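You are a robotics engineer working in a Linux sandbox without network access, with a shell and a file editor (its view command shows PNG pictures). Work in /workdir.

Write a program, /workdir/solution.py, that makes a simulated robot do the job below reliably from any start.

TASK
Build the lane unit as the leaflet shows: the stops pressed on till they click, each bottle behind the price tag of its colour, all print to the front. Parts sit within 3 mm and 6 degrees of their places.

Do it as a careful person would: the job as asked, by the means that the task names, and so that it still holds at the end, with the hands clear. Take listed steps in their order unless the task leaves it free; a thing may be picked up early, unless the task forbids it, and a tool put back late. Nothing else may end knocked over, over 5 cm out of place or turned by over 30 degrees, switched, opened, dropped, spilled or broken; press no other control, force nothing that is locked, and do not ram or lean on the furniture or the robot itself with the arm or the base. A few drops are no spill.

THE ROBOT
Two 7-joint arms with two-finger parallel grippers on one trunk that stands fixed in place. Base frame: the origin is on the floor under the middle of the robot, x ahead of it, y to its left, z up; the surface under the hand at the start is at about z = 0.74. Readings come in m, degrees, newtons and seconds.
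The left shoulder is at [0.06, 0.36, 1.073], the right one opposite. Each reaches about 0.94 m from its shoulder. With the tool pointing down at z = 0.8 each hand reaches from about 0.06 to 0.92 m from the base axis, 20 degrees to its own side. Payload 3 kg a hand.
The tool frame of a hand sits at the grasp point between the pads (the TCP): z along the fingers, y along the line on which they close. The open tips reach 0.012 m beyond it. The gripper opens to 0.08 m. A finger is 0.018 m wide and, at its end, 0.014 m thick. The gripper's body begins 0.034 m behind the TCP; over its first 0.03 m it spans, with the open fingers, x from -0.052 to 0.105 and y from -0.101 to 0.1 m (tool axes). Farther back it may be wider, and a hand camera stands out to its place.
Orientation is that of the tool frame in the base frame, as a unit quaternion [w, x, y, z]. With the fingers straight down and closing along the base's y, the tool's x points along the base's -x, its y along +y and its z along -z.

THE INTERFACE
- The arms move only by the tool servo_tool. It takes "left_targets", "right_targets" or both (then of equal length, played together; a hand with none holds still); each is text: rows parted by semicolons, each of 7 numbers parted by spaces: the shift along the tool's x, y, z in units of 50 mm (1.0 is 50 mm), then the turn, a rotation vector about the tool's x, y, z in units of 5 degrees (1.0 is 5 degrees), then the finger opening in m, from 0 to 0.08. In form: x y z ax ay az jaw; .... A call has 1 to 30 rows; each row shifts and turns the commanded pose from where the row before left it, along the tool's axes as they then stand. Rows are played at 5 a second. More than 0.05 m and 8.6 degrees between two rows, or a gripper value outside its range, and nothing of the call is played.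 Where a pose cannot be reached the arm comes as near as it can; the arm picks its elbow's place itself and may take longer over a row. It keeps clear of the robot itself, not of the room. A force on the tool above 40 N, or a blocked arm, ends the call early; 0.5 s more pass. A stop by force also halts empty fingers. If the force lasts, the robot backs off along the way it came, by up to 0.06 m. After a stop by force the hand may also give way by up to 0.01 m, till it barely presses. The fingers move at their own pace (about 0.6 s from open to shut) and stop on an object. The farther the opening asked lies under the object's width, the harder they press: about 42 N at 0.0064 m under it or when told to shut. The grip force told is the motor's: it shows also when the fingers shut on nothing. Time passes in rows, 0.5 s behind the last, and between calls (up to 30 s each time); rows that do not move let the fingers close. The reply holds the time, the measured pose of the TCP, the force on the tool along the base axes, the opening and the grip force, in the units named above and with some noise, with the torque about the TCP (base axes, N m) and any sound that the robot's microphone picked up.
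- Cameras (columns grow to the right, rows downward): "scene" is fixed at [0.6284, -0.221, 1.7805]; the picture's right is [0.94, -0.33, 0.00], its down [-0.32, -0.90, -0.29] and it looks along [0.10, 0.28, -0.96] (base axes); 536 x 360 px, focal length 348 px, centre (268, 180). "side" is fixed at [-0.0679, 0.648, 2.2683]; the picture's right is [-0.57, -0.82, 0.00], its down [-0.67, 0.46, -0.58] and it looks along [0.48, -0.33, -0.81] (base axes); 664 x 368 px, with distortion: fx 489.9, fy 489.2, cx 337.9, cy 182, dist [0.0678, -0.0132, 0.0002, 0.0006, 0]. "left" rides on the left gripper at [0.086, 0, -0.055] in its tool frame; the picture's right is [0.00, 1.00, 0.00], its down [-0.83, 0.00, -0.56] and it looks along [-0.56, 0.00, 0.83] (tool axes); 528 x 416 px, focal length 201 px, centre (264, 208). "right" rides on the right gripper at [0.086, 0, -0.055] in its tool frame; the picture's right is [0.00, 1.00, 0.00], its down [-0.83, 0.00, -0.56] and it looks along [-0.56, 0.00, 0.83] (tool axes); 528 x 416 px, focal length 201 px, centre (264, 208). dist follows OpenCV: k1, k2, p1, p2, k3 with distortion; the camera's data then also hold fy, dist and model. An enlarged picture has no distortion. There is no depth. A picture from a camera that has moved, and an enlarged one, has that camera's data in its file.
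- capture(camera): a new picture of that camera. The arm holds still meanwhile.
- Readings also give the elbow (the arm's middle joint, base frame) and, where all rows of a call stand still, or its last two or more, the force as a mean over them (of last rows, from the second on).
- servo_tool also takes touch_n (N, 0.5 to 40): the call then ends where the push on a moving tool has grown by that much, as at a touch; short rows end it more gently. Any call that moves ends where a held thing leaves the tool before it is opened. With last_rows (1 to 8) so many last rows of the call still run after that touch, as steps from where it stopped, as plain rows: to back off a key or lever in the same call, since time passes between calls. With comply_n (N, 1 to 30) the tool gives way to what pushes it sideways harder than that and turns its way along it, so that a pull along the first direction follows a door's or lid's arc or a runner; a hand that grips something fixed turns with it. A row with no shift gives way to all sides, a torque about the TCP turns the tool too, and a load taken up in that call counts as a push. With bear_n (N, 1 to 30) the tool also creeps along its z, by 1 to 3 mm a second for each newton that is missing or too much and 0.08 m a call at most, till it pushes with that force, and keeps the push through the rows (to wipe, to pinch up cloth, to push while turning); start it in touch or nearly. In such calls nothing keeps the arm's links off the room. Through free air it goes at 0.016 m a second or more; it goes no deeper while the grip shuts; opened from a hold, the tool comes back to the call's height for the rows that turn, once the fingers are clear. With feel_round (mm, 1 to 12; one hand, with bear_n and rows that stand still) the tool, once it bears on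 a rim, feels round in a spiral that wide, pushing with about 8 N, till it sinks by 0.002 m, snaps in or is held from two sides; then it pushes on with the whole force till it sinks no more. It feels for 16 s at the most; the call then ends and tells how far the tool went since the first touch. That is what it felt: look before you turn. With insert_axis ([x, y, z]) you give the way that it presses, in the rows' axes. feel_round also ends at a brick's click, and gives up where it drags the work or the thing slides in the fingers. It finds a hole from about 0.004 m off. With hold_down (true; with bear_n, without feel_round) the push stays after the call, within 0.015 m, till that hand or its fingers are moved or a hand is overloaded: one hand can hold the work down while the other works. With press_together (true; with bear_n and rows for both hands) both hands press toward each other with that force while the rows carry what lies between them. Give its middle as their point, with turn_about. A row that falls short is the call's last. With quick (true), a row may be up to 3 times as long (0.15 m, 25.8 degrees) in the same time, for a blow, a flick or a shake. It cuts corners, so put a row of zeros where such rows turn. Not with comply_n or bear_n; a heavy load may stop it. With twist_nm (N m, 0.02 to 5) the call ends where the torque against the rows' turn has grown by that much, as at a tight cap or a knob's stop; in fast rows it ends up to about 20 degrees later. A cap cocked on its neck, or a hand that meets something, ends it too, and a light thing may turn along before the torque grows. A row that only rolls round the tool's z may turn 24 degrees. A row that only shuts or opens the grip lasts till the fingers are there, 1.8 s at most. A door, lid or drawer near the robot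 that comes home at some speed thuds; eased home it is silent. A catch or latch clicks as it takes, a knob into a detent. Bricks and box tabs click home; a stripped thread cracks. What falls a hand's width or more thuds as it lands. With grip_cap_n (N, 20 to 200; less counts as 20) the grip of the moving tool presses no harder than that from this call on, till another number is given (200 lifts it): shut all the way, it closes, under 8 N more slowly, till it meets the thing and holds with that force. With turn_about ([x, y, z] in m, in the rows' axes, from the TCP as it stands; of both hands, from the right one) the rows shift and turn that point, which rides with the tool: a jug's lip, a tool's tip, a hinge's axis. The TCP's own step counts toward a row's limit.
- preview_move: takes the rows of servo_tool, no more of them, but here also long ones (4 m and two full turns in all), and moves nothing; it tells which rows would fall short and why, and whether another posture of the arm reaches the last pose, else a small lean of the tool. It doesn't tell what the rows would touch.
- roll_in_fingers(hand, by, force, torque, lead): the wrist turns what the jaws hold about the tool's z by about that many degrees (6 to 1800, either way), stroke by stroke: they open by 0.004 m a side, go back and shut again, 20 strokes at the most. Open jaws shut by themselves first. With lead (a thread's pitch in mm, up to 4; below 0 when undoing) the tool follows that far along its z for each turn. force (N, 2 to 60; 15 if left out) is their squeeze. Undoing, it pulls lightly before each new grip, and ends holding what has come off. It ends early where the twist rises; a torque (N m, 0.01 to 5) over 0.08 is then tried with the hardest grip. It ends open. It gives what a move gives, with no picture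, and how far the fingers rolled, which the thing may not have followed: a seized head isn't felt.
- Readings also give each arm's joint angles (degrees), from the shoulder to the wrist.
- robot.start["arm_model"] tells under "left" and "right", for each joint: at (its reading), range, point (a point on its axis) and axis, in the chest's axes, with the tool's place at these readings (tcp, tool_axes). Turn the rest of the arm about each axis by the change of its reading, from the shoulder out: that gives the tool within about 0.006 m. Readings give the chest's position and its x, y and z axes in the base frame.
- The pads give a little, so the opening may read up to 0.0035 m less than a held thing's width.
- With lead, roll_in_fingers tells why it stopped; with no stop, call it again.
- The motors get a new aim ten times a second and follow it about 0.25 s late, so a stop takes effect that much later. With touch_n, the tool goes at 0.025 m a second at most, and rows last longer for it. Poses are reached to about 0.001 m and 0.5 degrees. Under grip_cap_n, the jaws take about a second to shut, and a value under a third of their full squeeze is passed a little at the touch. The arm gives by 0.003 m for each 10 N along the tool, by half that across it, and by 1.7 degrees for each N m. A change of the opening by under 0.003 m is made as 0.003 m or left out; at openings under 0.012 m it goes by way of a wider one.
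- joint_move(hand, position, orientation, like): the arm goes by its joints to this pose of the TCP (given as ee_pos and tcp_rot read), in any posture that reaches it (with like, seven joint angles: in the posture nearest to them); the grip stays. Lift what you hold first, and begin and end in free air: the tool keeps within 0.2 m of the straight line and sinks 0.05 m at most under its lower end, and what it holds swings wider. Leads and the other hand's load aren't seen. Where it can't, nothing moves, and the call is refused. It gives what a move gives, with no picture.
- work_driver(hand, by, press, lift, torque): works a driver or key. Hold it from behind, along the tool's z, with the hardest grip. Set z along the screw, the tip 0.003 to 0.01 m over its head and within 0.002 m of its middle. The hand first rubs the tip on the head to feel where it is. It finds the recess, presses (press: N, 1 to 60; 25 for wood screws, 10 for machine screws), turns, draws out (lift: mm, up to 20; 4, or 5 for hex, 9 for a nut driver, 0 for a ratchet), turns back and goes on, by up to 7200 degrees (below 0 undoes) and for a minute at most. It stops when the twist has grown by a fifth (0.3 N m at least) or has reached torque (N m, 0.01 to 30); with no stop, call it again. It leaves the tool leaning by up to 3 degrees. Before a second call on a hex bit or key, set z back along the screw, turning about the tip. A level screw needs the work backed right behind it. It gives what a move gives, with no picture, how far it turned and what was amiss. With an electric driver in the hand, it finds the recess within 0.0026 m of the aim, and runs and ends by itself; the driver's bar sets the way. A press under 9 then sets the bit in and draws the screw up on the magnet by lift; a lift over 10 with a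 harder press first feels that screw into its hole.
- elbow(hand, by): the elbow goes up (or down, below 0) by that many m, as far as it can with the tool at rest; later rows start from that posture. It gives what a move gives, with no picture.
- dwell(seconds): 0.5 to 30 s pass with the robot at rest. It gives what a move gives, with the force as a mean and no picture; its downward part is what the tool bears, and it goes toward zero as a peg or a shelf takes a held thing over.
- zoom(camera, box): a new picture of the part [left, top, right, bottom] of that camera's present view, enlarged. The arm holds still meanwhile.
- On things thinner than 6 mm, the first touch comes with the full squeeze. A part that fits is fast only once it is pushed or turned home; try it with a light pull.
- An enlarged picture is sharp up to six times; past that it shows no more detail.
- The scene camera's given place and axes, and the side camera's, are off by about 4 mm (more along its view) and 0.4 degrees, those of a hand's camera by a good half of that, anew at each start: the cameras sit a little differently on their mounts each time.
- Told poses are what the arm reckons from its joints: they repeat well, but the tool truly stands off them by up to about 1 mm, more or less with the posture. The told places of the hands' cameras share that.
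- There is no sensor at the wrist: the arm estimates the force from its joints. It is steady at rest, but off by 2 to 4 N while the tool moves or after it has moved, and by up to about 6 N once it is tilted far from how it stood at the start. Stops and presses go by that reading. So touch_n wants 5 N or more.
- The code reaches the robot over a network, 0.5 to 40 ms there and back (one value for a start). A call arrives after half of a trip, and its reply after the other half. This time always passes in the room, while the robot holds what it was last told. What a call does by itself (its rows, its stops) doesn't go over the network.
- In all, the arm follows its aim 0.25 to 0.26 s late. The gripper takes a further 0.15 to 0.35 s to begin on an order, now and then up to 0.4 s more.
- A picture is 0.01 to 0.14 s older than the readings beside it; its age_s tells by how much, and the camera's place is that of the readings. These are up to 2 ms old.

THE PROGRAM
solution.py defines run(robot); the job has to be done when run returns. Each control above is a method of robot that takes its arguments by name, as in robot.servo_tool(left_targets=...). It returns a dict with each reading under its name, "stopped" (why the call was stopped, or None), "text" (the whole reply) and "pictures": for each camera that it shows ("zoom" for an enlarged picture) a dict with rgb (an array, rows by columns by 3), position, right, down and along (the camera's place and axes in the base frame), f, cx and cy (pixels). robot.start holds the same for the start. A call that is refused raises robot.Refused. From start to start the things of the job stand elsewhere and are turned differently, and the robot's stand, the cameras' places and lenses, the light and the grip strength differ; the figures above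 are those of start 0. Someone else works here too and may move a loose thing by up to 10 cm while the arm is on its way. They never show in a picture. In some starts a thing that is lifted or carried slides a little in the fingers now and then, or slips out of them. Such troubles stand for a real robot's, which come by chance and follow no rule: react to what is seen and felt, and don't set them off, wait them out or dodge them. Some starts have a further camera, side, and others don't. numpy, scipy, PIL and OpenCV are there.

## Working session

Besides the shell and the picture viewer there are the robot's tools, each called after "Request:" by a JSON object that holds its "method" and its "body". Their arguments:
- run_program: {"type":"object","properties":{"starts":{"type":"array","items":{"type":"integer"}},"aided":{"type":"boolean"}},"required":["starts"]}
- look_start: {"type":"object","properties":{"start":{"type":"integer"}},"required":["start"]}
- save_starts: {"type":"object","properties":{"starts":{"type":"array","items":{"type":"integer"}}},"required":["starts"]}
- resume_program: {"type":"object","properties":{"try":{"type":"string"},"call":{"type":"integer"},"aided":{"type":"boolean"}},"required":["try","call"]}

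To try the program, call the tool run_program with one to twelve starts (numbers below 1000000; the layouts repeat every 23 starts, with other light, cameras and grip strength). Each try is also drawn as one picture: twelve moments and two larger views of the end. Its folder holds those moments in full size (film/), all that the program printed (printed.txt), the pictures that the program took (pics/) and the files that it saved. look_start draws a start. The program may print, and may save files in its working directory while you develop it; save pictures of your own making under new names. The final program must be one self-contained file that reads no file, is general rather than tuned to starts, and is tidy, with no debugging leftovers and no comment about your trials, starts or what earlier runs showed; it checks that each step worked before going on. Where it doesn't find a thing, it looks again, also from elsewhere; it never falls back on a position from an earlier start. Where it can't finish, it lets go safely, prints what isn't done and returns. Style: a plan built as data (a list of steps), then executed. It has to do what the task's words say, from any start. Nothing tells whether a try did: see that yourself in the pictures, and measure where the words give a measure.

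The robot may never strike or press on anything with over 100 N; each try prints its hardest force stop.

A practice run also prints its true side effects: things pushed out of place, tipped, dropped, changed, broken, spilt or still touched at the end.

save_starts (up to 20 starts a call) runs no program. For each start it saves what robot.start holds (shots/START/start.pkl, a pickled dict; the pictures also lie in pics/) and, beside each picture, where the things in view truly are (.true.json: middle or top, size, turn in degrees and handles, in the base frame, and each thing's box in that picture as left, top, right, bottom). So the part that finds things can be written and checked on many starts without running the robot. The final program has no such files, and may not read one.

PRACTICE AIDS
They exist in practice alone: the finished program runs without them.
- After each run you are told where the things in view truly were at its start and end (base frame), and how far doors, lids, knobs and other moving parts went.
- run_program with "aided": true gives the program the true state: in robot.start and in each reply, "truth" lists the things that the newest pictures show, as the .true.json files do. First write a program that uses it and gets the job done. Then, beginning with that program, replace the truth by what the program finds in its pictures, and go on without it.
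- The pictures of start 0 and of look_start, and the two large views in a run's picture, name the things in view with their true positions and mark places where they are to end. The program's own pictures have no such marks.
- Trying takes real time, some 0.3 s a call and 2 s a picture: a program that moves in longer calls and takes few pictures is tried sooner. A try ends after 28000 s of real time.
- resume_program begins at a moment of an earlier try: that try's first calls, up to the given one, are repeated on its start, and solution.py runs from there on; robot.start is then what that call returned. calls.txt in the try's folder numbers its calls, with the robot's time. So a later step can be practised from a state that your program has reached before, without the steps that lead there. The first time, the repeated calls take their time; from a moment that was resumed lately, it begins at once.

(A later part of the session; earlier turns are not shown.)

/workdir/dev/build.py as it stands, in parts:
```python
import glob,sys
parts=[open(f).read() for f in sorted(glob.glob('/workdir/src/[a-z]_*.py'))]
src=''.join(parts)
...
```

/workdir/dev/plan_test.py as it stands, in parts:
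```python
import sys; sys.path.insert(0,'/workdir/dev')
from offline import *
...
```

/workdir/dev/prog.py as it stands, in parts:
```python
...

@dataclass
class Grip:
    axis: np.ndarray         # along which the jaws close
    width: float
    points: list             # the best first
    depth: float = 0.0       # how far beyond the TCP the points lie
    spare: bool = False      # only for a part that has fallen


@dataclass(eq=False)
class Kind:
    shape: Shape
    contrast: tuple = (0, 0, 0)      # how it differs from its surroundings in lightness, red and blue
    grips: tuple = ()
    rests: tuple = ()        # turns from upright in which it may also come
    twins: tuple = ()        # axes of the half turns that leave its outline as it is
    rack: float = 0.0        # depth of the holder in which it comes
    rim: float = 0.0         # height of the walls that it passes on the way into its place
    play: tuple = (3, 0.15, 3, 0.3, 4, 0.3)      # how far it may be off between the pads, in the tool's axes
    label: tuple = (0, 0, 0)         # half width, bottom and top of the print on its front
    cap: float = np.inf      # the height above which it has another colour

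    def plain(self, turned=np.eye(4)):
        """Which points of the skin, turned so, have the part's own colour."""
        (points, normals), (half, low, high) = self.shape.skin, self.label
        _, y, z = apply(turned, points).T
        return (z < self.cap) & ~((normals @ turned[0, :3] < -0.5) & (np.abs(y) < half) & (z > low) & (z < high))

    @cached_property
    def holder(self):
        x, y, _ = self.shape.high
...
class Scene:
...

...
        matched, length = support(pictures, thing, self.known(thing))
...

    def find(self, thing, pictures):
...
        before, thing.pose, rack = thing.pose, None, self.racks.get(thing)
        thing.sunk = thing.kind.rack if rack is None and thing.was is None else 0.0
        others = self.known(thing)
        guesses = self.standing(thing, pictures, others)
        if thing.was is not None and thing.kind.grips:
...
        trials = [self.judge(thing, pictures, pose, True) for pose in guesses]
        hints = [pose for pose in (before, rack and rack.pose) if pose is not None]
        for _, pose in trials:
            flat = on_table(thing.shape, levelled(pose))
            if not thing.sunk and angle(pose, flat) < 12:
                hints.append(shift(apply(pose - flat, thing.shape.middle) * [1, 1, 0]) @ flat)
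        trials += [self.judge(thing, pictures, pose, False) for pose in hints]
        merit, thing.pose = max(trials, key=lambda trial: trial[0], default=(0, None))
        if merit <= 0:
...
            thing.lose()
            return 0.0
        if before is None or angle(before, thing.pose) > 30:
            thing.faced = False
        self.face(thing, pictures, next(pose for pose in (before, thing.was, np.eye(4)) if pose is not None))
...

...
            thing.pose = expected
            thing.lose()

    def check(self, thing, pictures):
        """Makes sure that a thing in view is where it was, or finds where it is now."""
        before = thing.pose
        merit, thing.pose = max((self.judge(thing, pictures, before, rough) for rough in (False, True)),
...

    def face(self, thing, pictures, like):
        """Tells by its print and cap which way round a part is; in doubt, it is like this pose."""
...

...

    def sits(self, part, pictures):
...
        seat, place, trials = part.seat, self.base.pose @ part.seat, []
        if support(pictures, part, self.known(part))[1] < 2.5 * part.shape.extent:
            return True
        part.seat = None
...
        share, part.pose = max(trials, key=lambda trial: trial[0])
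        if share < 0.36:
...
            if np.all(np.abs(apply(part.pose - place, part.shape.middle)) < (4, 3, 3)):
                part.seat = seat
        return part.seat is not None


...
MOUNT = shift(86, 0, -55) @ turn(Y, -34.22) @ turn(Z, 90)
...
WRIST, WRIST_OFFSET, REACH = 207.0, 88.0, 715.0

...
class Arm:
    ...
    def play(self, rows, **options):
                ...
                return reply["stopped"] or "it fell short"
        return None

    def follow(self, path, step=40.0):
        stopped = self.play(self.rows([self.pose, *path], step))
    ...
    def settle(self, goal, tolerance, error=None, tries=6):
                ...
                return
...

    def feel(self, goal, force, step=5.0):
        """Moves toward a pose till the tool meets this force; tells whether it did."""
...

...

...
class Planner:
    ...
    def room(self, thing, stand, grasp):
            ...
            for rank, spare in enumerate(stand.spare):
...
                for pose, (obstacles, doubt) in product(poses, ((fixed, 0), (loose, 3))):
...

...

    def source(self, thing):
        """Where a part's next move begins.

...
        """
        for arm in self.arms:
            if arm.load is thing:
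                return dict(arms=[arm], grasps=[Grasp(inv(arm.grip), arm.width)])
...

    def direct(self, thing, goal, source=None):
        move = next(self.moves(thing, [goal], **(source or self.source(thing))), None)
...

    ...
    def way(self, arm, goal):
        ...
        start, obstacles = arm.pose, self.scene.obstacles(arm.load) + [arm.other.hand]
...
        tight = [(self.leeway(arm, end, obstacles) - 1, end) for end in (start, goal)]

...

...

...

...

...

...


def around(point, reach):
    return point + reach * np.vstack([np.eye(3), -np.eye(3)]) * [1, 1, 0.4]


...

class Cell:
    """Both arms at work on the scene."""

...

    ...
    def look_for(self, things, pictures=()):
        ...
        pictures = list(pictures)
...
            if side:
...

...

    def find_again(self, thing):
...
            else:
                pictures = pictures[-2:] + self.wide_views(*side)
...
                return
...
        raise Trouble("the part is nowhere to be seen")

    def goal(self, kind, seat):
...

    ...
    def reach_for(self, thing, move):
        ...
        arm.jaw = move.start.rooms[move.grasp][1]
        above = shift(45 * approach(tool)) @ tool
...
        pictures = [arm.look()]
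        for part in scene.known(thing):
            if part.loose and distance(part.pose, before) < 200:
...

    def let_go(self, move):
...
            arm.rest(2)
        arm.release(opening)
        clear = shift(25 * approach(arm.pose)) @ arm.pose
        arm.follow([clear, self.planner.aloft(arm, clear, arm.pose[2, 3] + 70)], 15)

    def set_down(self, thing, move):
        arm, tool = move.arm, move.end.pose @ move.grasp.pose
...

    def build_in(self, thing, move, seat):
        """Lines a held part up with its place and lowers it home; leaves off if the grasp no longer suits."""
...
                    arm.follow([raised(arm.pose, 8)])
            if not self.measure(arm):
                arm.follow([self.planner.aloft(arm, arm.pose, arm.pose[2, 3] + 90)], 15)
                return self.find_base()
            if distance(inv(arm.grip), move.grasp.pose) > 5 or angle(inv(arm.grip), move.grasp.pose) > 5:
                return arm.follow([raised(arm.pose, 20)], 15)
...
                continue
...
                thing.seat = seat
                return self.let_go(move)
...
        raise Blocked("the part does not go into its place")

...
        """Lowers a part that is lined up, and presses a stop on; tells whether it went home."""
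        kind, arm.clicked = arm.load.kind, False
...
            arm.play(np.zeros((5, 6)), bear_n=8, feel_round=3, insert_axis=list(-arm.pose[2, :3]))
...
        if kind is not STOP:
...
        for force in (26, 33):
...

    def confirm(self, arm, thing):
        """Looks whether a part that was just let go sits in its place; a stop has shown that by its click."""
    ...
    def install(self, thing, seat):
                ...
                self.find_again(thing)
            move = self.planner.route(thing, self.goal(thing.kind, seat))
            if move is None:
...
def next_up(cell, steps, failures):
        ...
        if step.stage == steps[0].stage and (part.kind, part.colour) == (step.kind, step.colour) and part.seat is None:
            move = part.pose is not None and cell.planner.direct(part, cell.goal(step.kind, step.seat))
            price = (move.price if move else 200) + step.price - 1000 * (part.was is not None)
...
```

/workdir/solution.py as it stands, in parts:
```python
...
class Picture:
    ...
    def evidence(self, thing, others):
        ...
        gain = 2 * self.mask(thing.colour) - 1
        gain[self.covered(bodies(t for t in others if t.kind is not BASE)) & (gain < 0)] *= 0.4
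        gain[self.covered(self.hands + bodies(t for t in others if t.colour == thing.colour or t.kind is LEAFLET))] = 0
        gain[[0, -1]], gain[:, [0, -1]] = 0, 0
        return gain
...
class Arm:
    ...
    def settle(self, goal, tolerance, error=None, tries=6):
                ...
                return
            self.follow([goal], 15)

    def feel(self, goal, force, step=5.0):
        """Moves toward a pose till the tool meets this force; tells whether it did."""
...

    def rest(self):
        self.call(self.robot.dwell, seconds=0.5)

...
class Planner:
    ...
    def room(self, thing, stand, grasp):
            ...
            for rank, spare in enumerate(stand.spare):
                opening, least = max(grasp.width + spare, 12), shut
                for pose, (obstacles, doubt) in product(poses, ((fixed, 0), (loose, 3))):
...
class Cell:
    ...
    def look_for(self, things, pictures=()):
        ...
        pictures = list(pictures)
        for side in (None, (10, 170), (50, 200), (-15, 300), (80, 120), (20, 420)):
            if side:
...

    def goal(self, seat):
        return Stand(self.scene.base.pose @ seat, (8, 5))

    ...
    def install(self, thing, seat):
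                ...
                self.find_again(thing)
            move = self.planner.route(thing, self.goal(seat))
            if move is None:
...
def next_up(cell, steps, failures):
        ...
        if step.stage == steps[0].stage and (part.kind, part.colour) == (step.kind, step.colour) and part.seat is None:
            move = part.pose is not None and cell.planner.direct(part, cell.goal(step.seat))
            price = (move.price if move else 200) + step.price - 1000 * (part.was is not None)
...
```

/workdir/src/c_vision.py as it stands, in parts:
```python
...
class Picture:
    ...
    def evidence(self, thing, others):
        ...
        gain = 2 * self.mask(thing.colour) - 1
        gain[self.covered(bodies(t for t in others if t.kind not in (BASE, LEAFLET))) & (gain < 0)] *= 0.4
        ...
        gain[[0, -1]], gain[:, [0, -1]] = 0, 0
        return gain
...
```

```bash
cd /workdir && cat > /tmp/ed.py <<'E'
def sub(f,a,b,n=1):
    f='/workdir/src/'+f+'.py'
    s=open(f).read(); assert s.count(a)==n,(f,a,s.count(a)); open(f,'w').write(s.replace(a,b))
def cut(f,start,end,new):
    f='/workdir/src/'+f+'.py'
    s=open(f).read(); i=s.index(start); j=s.index(end,i) if end else len(s); open(f,'w').write(s[:i]+new+s[j:])
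E
python3 - <<'E'
import sys; sys.path.insert(0,'/tmp')
from ed import *
# vision
sub('c_vision','''        gain[self.covered(self.hands + bodies(t for t in others if t.colour == thing.colour or t.kind is LEAFLET))] = 0
''','''        gain[self.covered(bodies(t for t in others if t.kind is LEAFLET)) & (gain > 0)] *= 0.6
        gain[self.covered(self.hands + bodies(t for t in others if t.colour == thing.colour))] = 0
''')
sub('c_vision','''if t.kind is not BASE)) & (gain < 0)] *= 0.4''','''if t.kind not in (BASE, LEAFLET))) & (gain < 0)] *= 0.4''')
cut('d_scene','    def find(self','    def face(','''    def share(self, thing, pictures):
        """How much of a thing's visible contour the pictures bear out."""
        matched, length = support(pictures, thing, self.known(thing))
        return matched / max(length, 1)

    def find(self, thing, pictures):
        """Looks for a thing all over the pictures; tells how well they bear out the best place."""
        before, thing.pose, rack = thing.pose, None, self.racks.get(thing)
        thing.sunk = thing.kind.rack if rack is None and thing.was is None else 0.0
        others = self.known(thing)
        guesses = self.standing(thing, pictures, others)
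        if thing.was is not None and thing.kind.grips:
            guesses += [thing.was, *self.fallen(thing, pictures, others)]
        trials = [self.judge(thing, pictures, pose, True) for pose in guesses]
        hints = [pose for pose in (before, rack and rack.pose) if pose is not None]
        for _, pose in trials:
            flat = on_table(thing.shape, levelled(pose))
            if not thing.sunk and angle(pose, flat) < 12:
                hints.append(shift(apply(pose - flat, thing.shape.middle) * [1, 1, 0]) @ flat)
        trials += [self.judge(thing, pictures, pose, False) for pose in hints]
        merit, thing.pose = max(trials, key=lambda trial: trial[0], default=(0, None))
        if merit <= 0:
            thing.pose = None
            thing.lose()
            return 0.0
        if before is None or angle(before, thing.pose) > 30:
            thing.faced = False
        self.face(thing, pictures, next(pose for pose in (before, thing.was, np.eye(4)) if pose is not None))
        return self.share(thing, pictures)

    def seek(self, thing, pictures, expected):
        """Looks further for a thing that shows badly where it is expected; another place has to be clear."""
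        thing.pose = thing.was = expected
        if self.find(thing, pictures) < 0.6 and thing.pose is not None and distance(thing.pose, expected) > 6:
            thing.pose = expected
            thing.lose()

    def check(self, thing, pictures):
        """Makes sure that a thing in view is where it was, or finds where it is now."""
        before = thing.pose
        merit, thing.pose = max((self.judge(thing, pictures, before, rough) for rough in (False, True)),
                                key=lambda trial: trial[0])
        if merit == -np.inf:
            thing.pose = before
        elif self.share(thing, pictures) < 0.45:
            self.seek(thing, pictures, before)
        else:
            self.face(thing, pictures, before)
            self.note_racks()

''')
cut('d_scene','    def sits(',None,'''    def sits(self, part, pictures):
        """Tells whether a part that was built in is in its place; one that stands high or leans is loose again."""
        seat, place, trials = part.seat, self.base.pose @ part.seat, []
        if support(pictures, part, self.known(part))[1] < 2.5 * part.shape.extent:
            return True
        part.seat = None
        for rank, fault in enumerate((np.eye(4), shift(5 * Z), shift(10 * Z), turn(Y, 3.5), turn(Y, -3.5))):
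            self.judge(part, pictures, place @ fault, False)
            trials.append((self.share(part, pictures) - 0.12 * bool(rank), part.pose))
        share, part.pose = max(trials, key=lambda trial: trial[0])
        if share < 0.36:
            self.seek(part, pictures, place)
        if part.pose is not None and angle(part.pose, place) < (2 if part.kind is BOARD else 5):
            if np.all(np.abs(apply(part.pose - place, part.shape.middle)) < (4, 3, 3)):
                part.seat = seat
        return part.seat is not None
''')
# planner
cut('f_plan','    def source(','    def direct(','''    def source(self, thing):
        """Where a part's next move begins."""
        for arm in self.arms:
            if arm.load is thing:
                return dict(arms=[arm], grasps=[Grasp(inv(arm.grip), arm.width)])
        starts, upright = [Stand(thing.pose, (20, 12, 7))], levelled(thing.pose)
        if thing.kind.rack and thing.pose[2, 2] > 0 and 1.5 < angle(np.eye(4), turn(np.cross(thing.pose[:3, 2], Z), 57)) < 9:
            sway = 2 * np.linalg.norm(apply(upright - thing.pose, thing.shape.corners), axis=1).max()
            starts = [replace(starts[0], price=15), Stand(upright, (sway + 14, sway + 6))]
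        elif thing.kind is BOARD:
            starts += [Stand(thing.pose, (20,), 1.5 * abs(slant), slant) for slant in (-4, -2, 2, 4)]
        return dict(starts=starts)

''')
sub('f_plan','''        if thing.kind.rack and thing.pose[2, 2] > 0 and 1.5 < angle(np.eye(4), turn(np.cross(thing.pose[:3, 2], Z), 57)) < 9:
''','''        if thing.kind.rack and upright[2, 2] > 0.9 and 1.5 < angle(thing.pose, upright) < 9:
''')
sub('f_plan','''        """Where a part's next move begins."""
''','''        """Where a part's next move begins.

        The jaws may set a plate upright that leans in a slot, and may meet the board askew, as its rack is far off.
        """
''')
sub('f_plan',"opening, least = max(grasp.width + spare, 12), shut","opening, least = round(max(grasp.width + spare, 12)), shut")
sub('f_plan','''        tight = [(self.leeway''','''        if clearance(hand_shape(arm.jaw), goal, [arm.other.hand], 30) < (5 if arm.other.load else 30):
            raise Blocked("the other hand is in the way")
        tight = [(self.leeway''')
# cell
sub('g_cell','''def around(point, reach):''','''SIDES = ((10, 170), (50, 200), (-15, 300), (80, 120), (20, 420))      # azimuths and distances from the middle


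def around(point, reach):''')
sub('g_cell','''class Cell:
''','''@dataclass
class Entry:
    """How a held part stands to its place on the base."""
    arm: Arm
    base: Thing
    seat: np.ndarray
    slant: np.ndarray = field(default_factory=lambda: np.eye(4))

    def tip(self, degrees, inset):
        """Makes a long part go in with the corner on the hand's side first, this far from the end of its slot."""
        side = np.sign(inv(self.arm.grip)[1, 3] + 10 * self.arm.side)
        corner = side * self.arm.load.shape.high[1] * Y
        self.slant = shift(-side * inset * Y) @ turn_about(corner, -side * degrees * X)

    def tool(self, height):
        return raised(self.base.pose @ self.seat, height) @ self.slant @ inv(self.arm.grip)

    def offsets(self):
        corners = self.arm.load.shape.corners
        return apply(inv(self.base.pose @ self.seat) @ self.arm.load.pose - self.slant, corners[corners[:, 2] < 1])

    def height(self):
        return self.offsets()[:, 2].max()

    def stray(self):
        return np.abs(self.offsets()[:, :2]).max()


class Cell:
''')
sub('g_cell',"for side in (None, (10, 170), (50, 200), (-15, 300), (80, 120), (20, 420)):","for side in (None, *SIDES):")
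cut('g_cell','    def find_again(','    def goal(','''    def find_again(self, thing):
        """Looks for a lost part where it was and then all over the table, till a close look bears it out."""
        scene, pictures = self.scene, []
        for side in SIDES if thing.was is None else (None, *SIDES):
            if side is None:
                pictures = self.close_views(np.append(thing.was[:2, 3], TABLE + 20), 170)
            else:
                pictures = pictures[-2:] + self.wide_views(*side)
            share = scene.find(thing, pictures) if pictures else 0.0
            if share and (side or share < 0.65 or not (thing.resting and thing.faced)):
                close = self.close_views(thing.middle, thing.shape.extent + 30, (20, -70, 70))
                share = scene.find(thing, close) if close else share
            if share > 0.5:
                return
            thing.pose = None
        raise Trouble("the part is nowhere to be seen")

''')
sub('g_cell','''        above = shift(45 * approach(tool)) @ tool
        self.go(arm, self.planner.aloft(arm, above, max(above[2, 3], TABLE + 130)))
        pictures = [arm.look()]
''','''        above = shift(45 * approach(tool)) @ tool
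        above = self.planner.aloft(arm, above, max(above[2, 3], TABLE + 130))
        back = shift(-70 * tool[:3, 2] * [1, 1, 0]) @ above
        if tool[2, 2] < -0.8 or arm.strain(back) == np.inf or gap(hand_shape(arm.jaw), back, scene.obstacles()) < 15:
            back = above
        self.go(arm, back)
        pictures = [arm.look()]
''')
sub('g_cell','''            return None
        ends = [None if''','''            return None
        self.go(arm, above)
        ends = [None if''')
cut('g_cell','    def let_go(','    def set_down(','''    def let_go(self, move):
        """Opens the fingers and lifts the hand. The board tips easily, so it first comes to rest between them."""
        arm, opening = move.arm, move.end.rooms[move.grasp][1]
        if arm.load.kind is BOARD:
            arm.release(arm.width + 3)
            arm.rest(2)
        arm.release(opening)
        clear = shift(25 * approach(arm.pose)) @ arm.pose
        arm.follow([clear, self.planner.aloft(arm, clear, arm.pose[2, 3] + 70)], 15)

''')
sub('g_cell',"        return Stand(self.scene.base.pose @ seat, (8, 5))","        return Stand(self.scene.base.pose @ seat, (20, 12) if kind is BOARD else (8, 5))")
sub('g_cell',"def goal(self, seat)","def goal(self, kind, seat)")
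sub('g_cell',"self.goal(seat)","self.goal(thing.kind, seat)")
sub('h_steps',"cell.goal(step.seat)","cell.goal(step.kind, step.seat)")
sub('e_arm','''    def rest(self):
        self.call(self.robot.dwell, seconds=0.5)''','''    def rest(self, seconds=0.5):
        self.call(self.robot.dwell, seconds=seconds)''')
cut('g_cell','    def build_in(','    def confirm(','''    def build_in(self, thing, move, seat):
        """Lines a held part up with its place and lowers it home; leaves off if the grasp no longer suits."""
        arm, rim, entry = move.arm, thing.kind.rim, Entry(move.arm, self.scene.base, seat)
        post = self.watch(move, entry.tool(0))
        for attempt in range(5):
            if thing.kind is BOARD:
                entry.tip(6, 4)
            if not attempt:
                self.go(arm, entry.tool(rim + 35))
                self.go(arm.other, post)
                if arm.feel(entry.tool(rim + 10), 8):
                    arm.follow([raised(arm.pose, 8)])
            if not self.measure(arm):
                arm.follow([self.planner.aloft(arm, arm.pose, arm.pose[2, 3] + 90)], 15)
                return self.find_base()
            if distance(inv(arm.grip), move.grasp.pose) > 5 or angle(inv(arm.grip), move.grasp.pose) > 5:
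                return arm.follow([raised(arm.pose, 20)], 15)
            near = entry.stray() < 2.5
            arm.follow([entry.tool(max(entry.height(), rim + 6))], 15)
            if arm.feel(entry.tool(rim + 3), 8) or not near:
                continue
            arm.settle(entry.tool(rim + 3), 0.3, entry.stray, 8)
            if self.lower(arm, entry):
                thing.seat = seat
                return self.let_go(move)
            arm.feel(raised(arm.pose, rim + 10 - entry.offsets()[:, 2].min()), 18)
        raise Blocked("the part does not go into its place")

    def lower(self, arm, entry):
        """Lowers a part that is lined up, and presses a stop on; tells whether it went home."""
        kind, arm.clicked = arm.load.kind, False
        arm.feel(entry.tool(-5), 6)
        smooth = entry.height() < 2.5
        if entry.height() > 5:
            arm.play(np.zeros((5, 6)), bear_n=8, feel_round=3, insert_axis=list(-arm.pose[2, :3]))
            arm.feel(entry.tool(-5), 6)
        if kind is BOARD:
            return entry.height() < 5 and self.level(arm, entry)
        if kind is not STOP:
            return smooth or entry.height() < 6 and self.measure(arm) and entry.height() < 2.5
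        for force in (26, 33):
            if entry.height() < 7 and not arm.clicked:
                arm.press(force)
        return arm.clicked

    def level(self, arm, entry):
        """Draws the board's first corner to the end of the slot and lets the other one down after it."""
        for degrees, inset, height in ((2.6, -1, 10), (0, -1, 9), (0, 0, -5)):
            entry.tip(degrees, inset)
            if arm.feel(entry.tool(height), 7) and height > 0:
                return False
        if entry.height() > 5 or not self.measure(arm) or entry.height() > 2.5:
            return False
        arm.settle(entry.tool(entry.height()), 0.8, tries=3)
        return True

''')
sub('e_arm','''            self.follow([goal], 15)

    def feel''','''            self.follow([between(self.pose, goal, GAIN[0])], 15)

    def feel''')
sub('e_arm','WRIST, WRIST_OFFSET','GAIN = [0.6]\nWRIST, WRIST_OFFSET')
E
python3 dev/build.py; sed -i 's/Stand(P.scene.base.pose@seat,(8,5))/Stand(P.scene.base.pose@seat,(20,12) if t.kind is BOARD else (8,5))/' dev/plan_test.py; python3 /tmp/t11.py | tail -1; python3 dev/plan_test.py 0 1 2 6 | cut -c1-200
cat > /tmp/t12.py <<'E'
import sys; sys.path.insert(0,'/workdir/dev')
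from offline import *
import glob
for run,lo in (('015_start1',584),('015_start2',568),('015_start14',586)):
  for f in sorted(glob.glob(f'/workdir/runs/{run}/s*_sits0.pkl')+glob.glob(f'/workdir/runs/{run}/s*_find.pkl')):
    S,pics,t=load(f)
    if t.kind is not BOARD or int(f.split('/')[-1][1:4])<lo or not pics: continue
    t0=time.time(); S.known()
    if 'sits' in f: r=S.sits(t,pics)
    else:
        t.pose=None; t.was=S.base.pose@shift(67.5,0,60); r=round(S.find(t,pics),2)
    print(run,f.split('/')[-1],len(pics),r,p_(None if t.pose is None else inv(S.base.pose)@t.pose),f'{time.time()-t0:.0f}s')
E
python3 /tmp/t12.py
```

```text
1808 lines
NONE
== 0 100.0 st:l3 st:r12 st:r6 di:l4 di:l2 di:l1 di:l0 ta:r14 ta:r3 ta:r21 fe:l61>l10 bo:r16 bo:r38 bo:r15 bo:l51 4s
== 1 0.0 st:r40>r5 st:r3 st:r3 di:l32 di:l7 di:l3 di:l2 ta:r4 ta:r1 ta:r31>r3 fe:l55>l10 bo:r4 bo:r2 bo:r12 bo:l58 6s
== 2 50.0 st:r11 st:r44>l8 st:r3 di:l10 di:l3 di:l2 di:l1 ta:r7 ta:r1 ta:r16 fe:l60>l10 bo:r10 bo:r1 bo:r7 bo:l53 4s
== 6 -50.0 st:r39>r3 st:r3 st:r3 di:r10 di:l19 di:l7 di:l3 ta:r1 ta:r1 ta:r3 fe:l54>r10 bo:r24 bo:r0 bo:r46 bo:l74 4s
015_start1 s584_find.pkl 2 0.36 (60.1 6.9 65.4)(1.6 -1.7 1.9) 2s
015_start1 s584_sits0.pkl 2 False (67.4 0.5 13.9)(0.2 -2.9 0.1) 0s
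015_start1 s596_find.pkl 2 0.44 (66.7 1.6 55.2)(-0.4 -4.0 0.1) 2s
015_start1 s614_find.pkl 2 0.53 (83.9 -59.2 110.6)(-89.4 -9.1 3.6) 2s
015_start1 s619_find.pkl 1 0.37 (49.3 56.0 -0.6)(0.1 0.1 49.8) 1s
015_start1 s622_find.pkl 1 0.37 (39.0 90.2 -0.6)(0.1 0.1 69.1) 1s
015_start1 s625_find.pkl 1 0.53 (180.6 53.2 79.3)(91.4 24.5 -53.0) 1s
015_start1 s642_find.pkl 3 0.39 (66.6 1.4 57.4)(-0.0 -3.2 0.2) 3s
015_start1 s657_find.pkl 3 0.74 (60.0 1.1 162.9)(0.1 176.8 0.1) 4s
015_start1 s668_find.pkl 3 0.4 (66.9 2.0 54.9)(0.1 -3.5 -0.2) 3s
015_start1 s674_find.pkl 2 0.38 (88.4 23.5 -0.7)(0.0 0.1 -0.4) 2s
015_start1 s679_find.pkl 1 0.47 (38.9 -186.1 -0.7)(0.0 0.1 -0.0) 1s
015_start1 s684_find.pkl 1 0.0 None 1s
015_start1 s693_find.pkl 3 0.81 (62.5 -88.4 119.3)(-90.1 -2.5 -2.3) 3s
015_start1 s702_find.pkl 3 0.66 (68.6 1.7 13.4)(0.1 -3.3 0.1) 4s
015_start1 s711_find.pkl 3 0.0 None 3s
015_start1 s717_find.pkl 2 0.38 (64.8 0.8 61.1)(-0.2 -1.6 0.1) 2s
015_start1 s726_find.pkl 3 0.75 (60.2 1.3 162.8)(0.0 176.8 0.2) 3s
015_start1 s796_sits0.pkl 2 True (67.6 -0.3 13.8)(-0.1 -0.0 0.1) 0s
015_start1 s804_sits0.pkl 2 True (67.7 -0.0 14.1)(0.2 -0.1 0.2) 0s
015_start2 s568_find.pkl 2 0.47 (84.6 4.3 14.3)(-0.4 -4.0 -0.1) 2s
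015_start2 s568_sits0.pkl 2 False (67.7 -1.2 14.3)(-0.2 2.5 -0.1) 0s
015_start2 s617_find.pkl 2 0.0 None 2s
015_start2 s617_sits0.pkl 2 False (67.5 -0.1 13.7)(-0.2 -3.0 -0.2) 0s
015_start2 s629_find.pkl 2 0.4 (66.1 -0.6 54.5)(-0.1 -3.4 0.0) 2s
015_start2 s648_find.pkl 1 0.0 None 1s
015_start2 s654_find.pkl 3 0.67 (56.5 0.1 162.8)(-2.5 176.5 0.3) 3s
015_start2 s660_find.pkl 4 0.56 (69.0 1.1 12.4)(0.6 -3.5 -0.2) 5s
015_start2 s669_find.pkl 3 0.72 (59.7 -0.2 161.4)(0.3 176.7 -0.4) 3s
015_start2 s703_find.pkl 2 0.0 None 2s
015_start2 s703_sits0.pkl 2 False (67.5 -0.3 13.7)(-0.3 -3.0 -0.2) 0s
015_start2 s708_find.pkl 1 0.0 None 1s
015_start2 s719_find.pkl 1 0.0 None 1s
015_start2 s734_find.pkl 3 0.45 (66.9 -1.0 49.3)(-0.2 -3.3 0.1) 3s
015_start2 s740_find.pkl 2 0.66 (67.7 -0.9 10.5)(-0.4 -2.5 -0.2) 2s
015_start2 s749_find.pkl 3 0.77 (68.3 -1.3 12.1)(-0.1 -3.2 -0.2) 3s
015_start2 s799_sits0.pkl 2 True (67.1 -0.6 13.8)(-0.2 0.2 -0.1) 0s
015_start2 s807_sits0.pkl 2 True (67.6 -0.0 14.1)(0.0 -0.1 -0.1) 0s
015_start14 s586_find.pkl 2 0.37 (61.9 -4.2 59.7)(-1.4 -1.8 -0.8) 2s
015_start14 s586_sits0.pkl 2 False (67.7 0.2 13.8)(0.3 -3.0 -0.0) 0s
015_start14 s601_find.pkl 3 0.47 (65.8 -0.9 52.7)(-0.0 -3.1 -0.4) 3s
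015_start14 s607_find.pkl 2 0.46 (84.2 -20.5 0.2)(-0.1 0.1 -0.5) 2s
015_start14 s612_find.pkl 1 0.32 (-43.9 -218.0 0.8)(-0.1 0.1 -23.7) 1s
015_start14 s621_find.pkl 3 0.0 None 1s
015_start14 s627_find.pkl 2 0.87 (64.0 -1.0 12.2)(6.4 -0.4 179.8) 2s
015_start14 s636_find.pkl 3 0.0 None 4s
015_start14 s642_find.pkl 2 0.54 (99.3 -17.4 4.6)(-4.2 -3.2 -9.3) 2s
015_start14 s651_find.pkl 3 0.54 (67.0 -1.5 29.1)(-0.5 4.0 -0.0) 4s
015_start14 s659_find.pkl 2 0.8 (66.8 -1.4 12.8)(-0.4 3.4 -0.0) 2s
015_start14 s684_sits0.pkl 2 True (67.2 -0.3 14.0)(-0.1 0.1 0.0) 0s
015_start14 s692_sits0.pkl 2 True (67.5 -0.1 14.0)(-0.0 0.1 0.0) 0s
```

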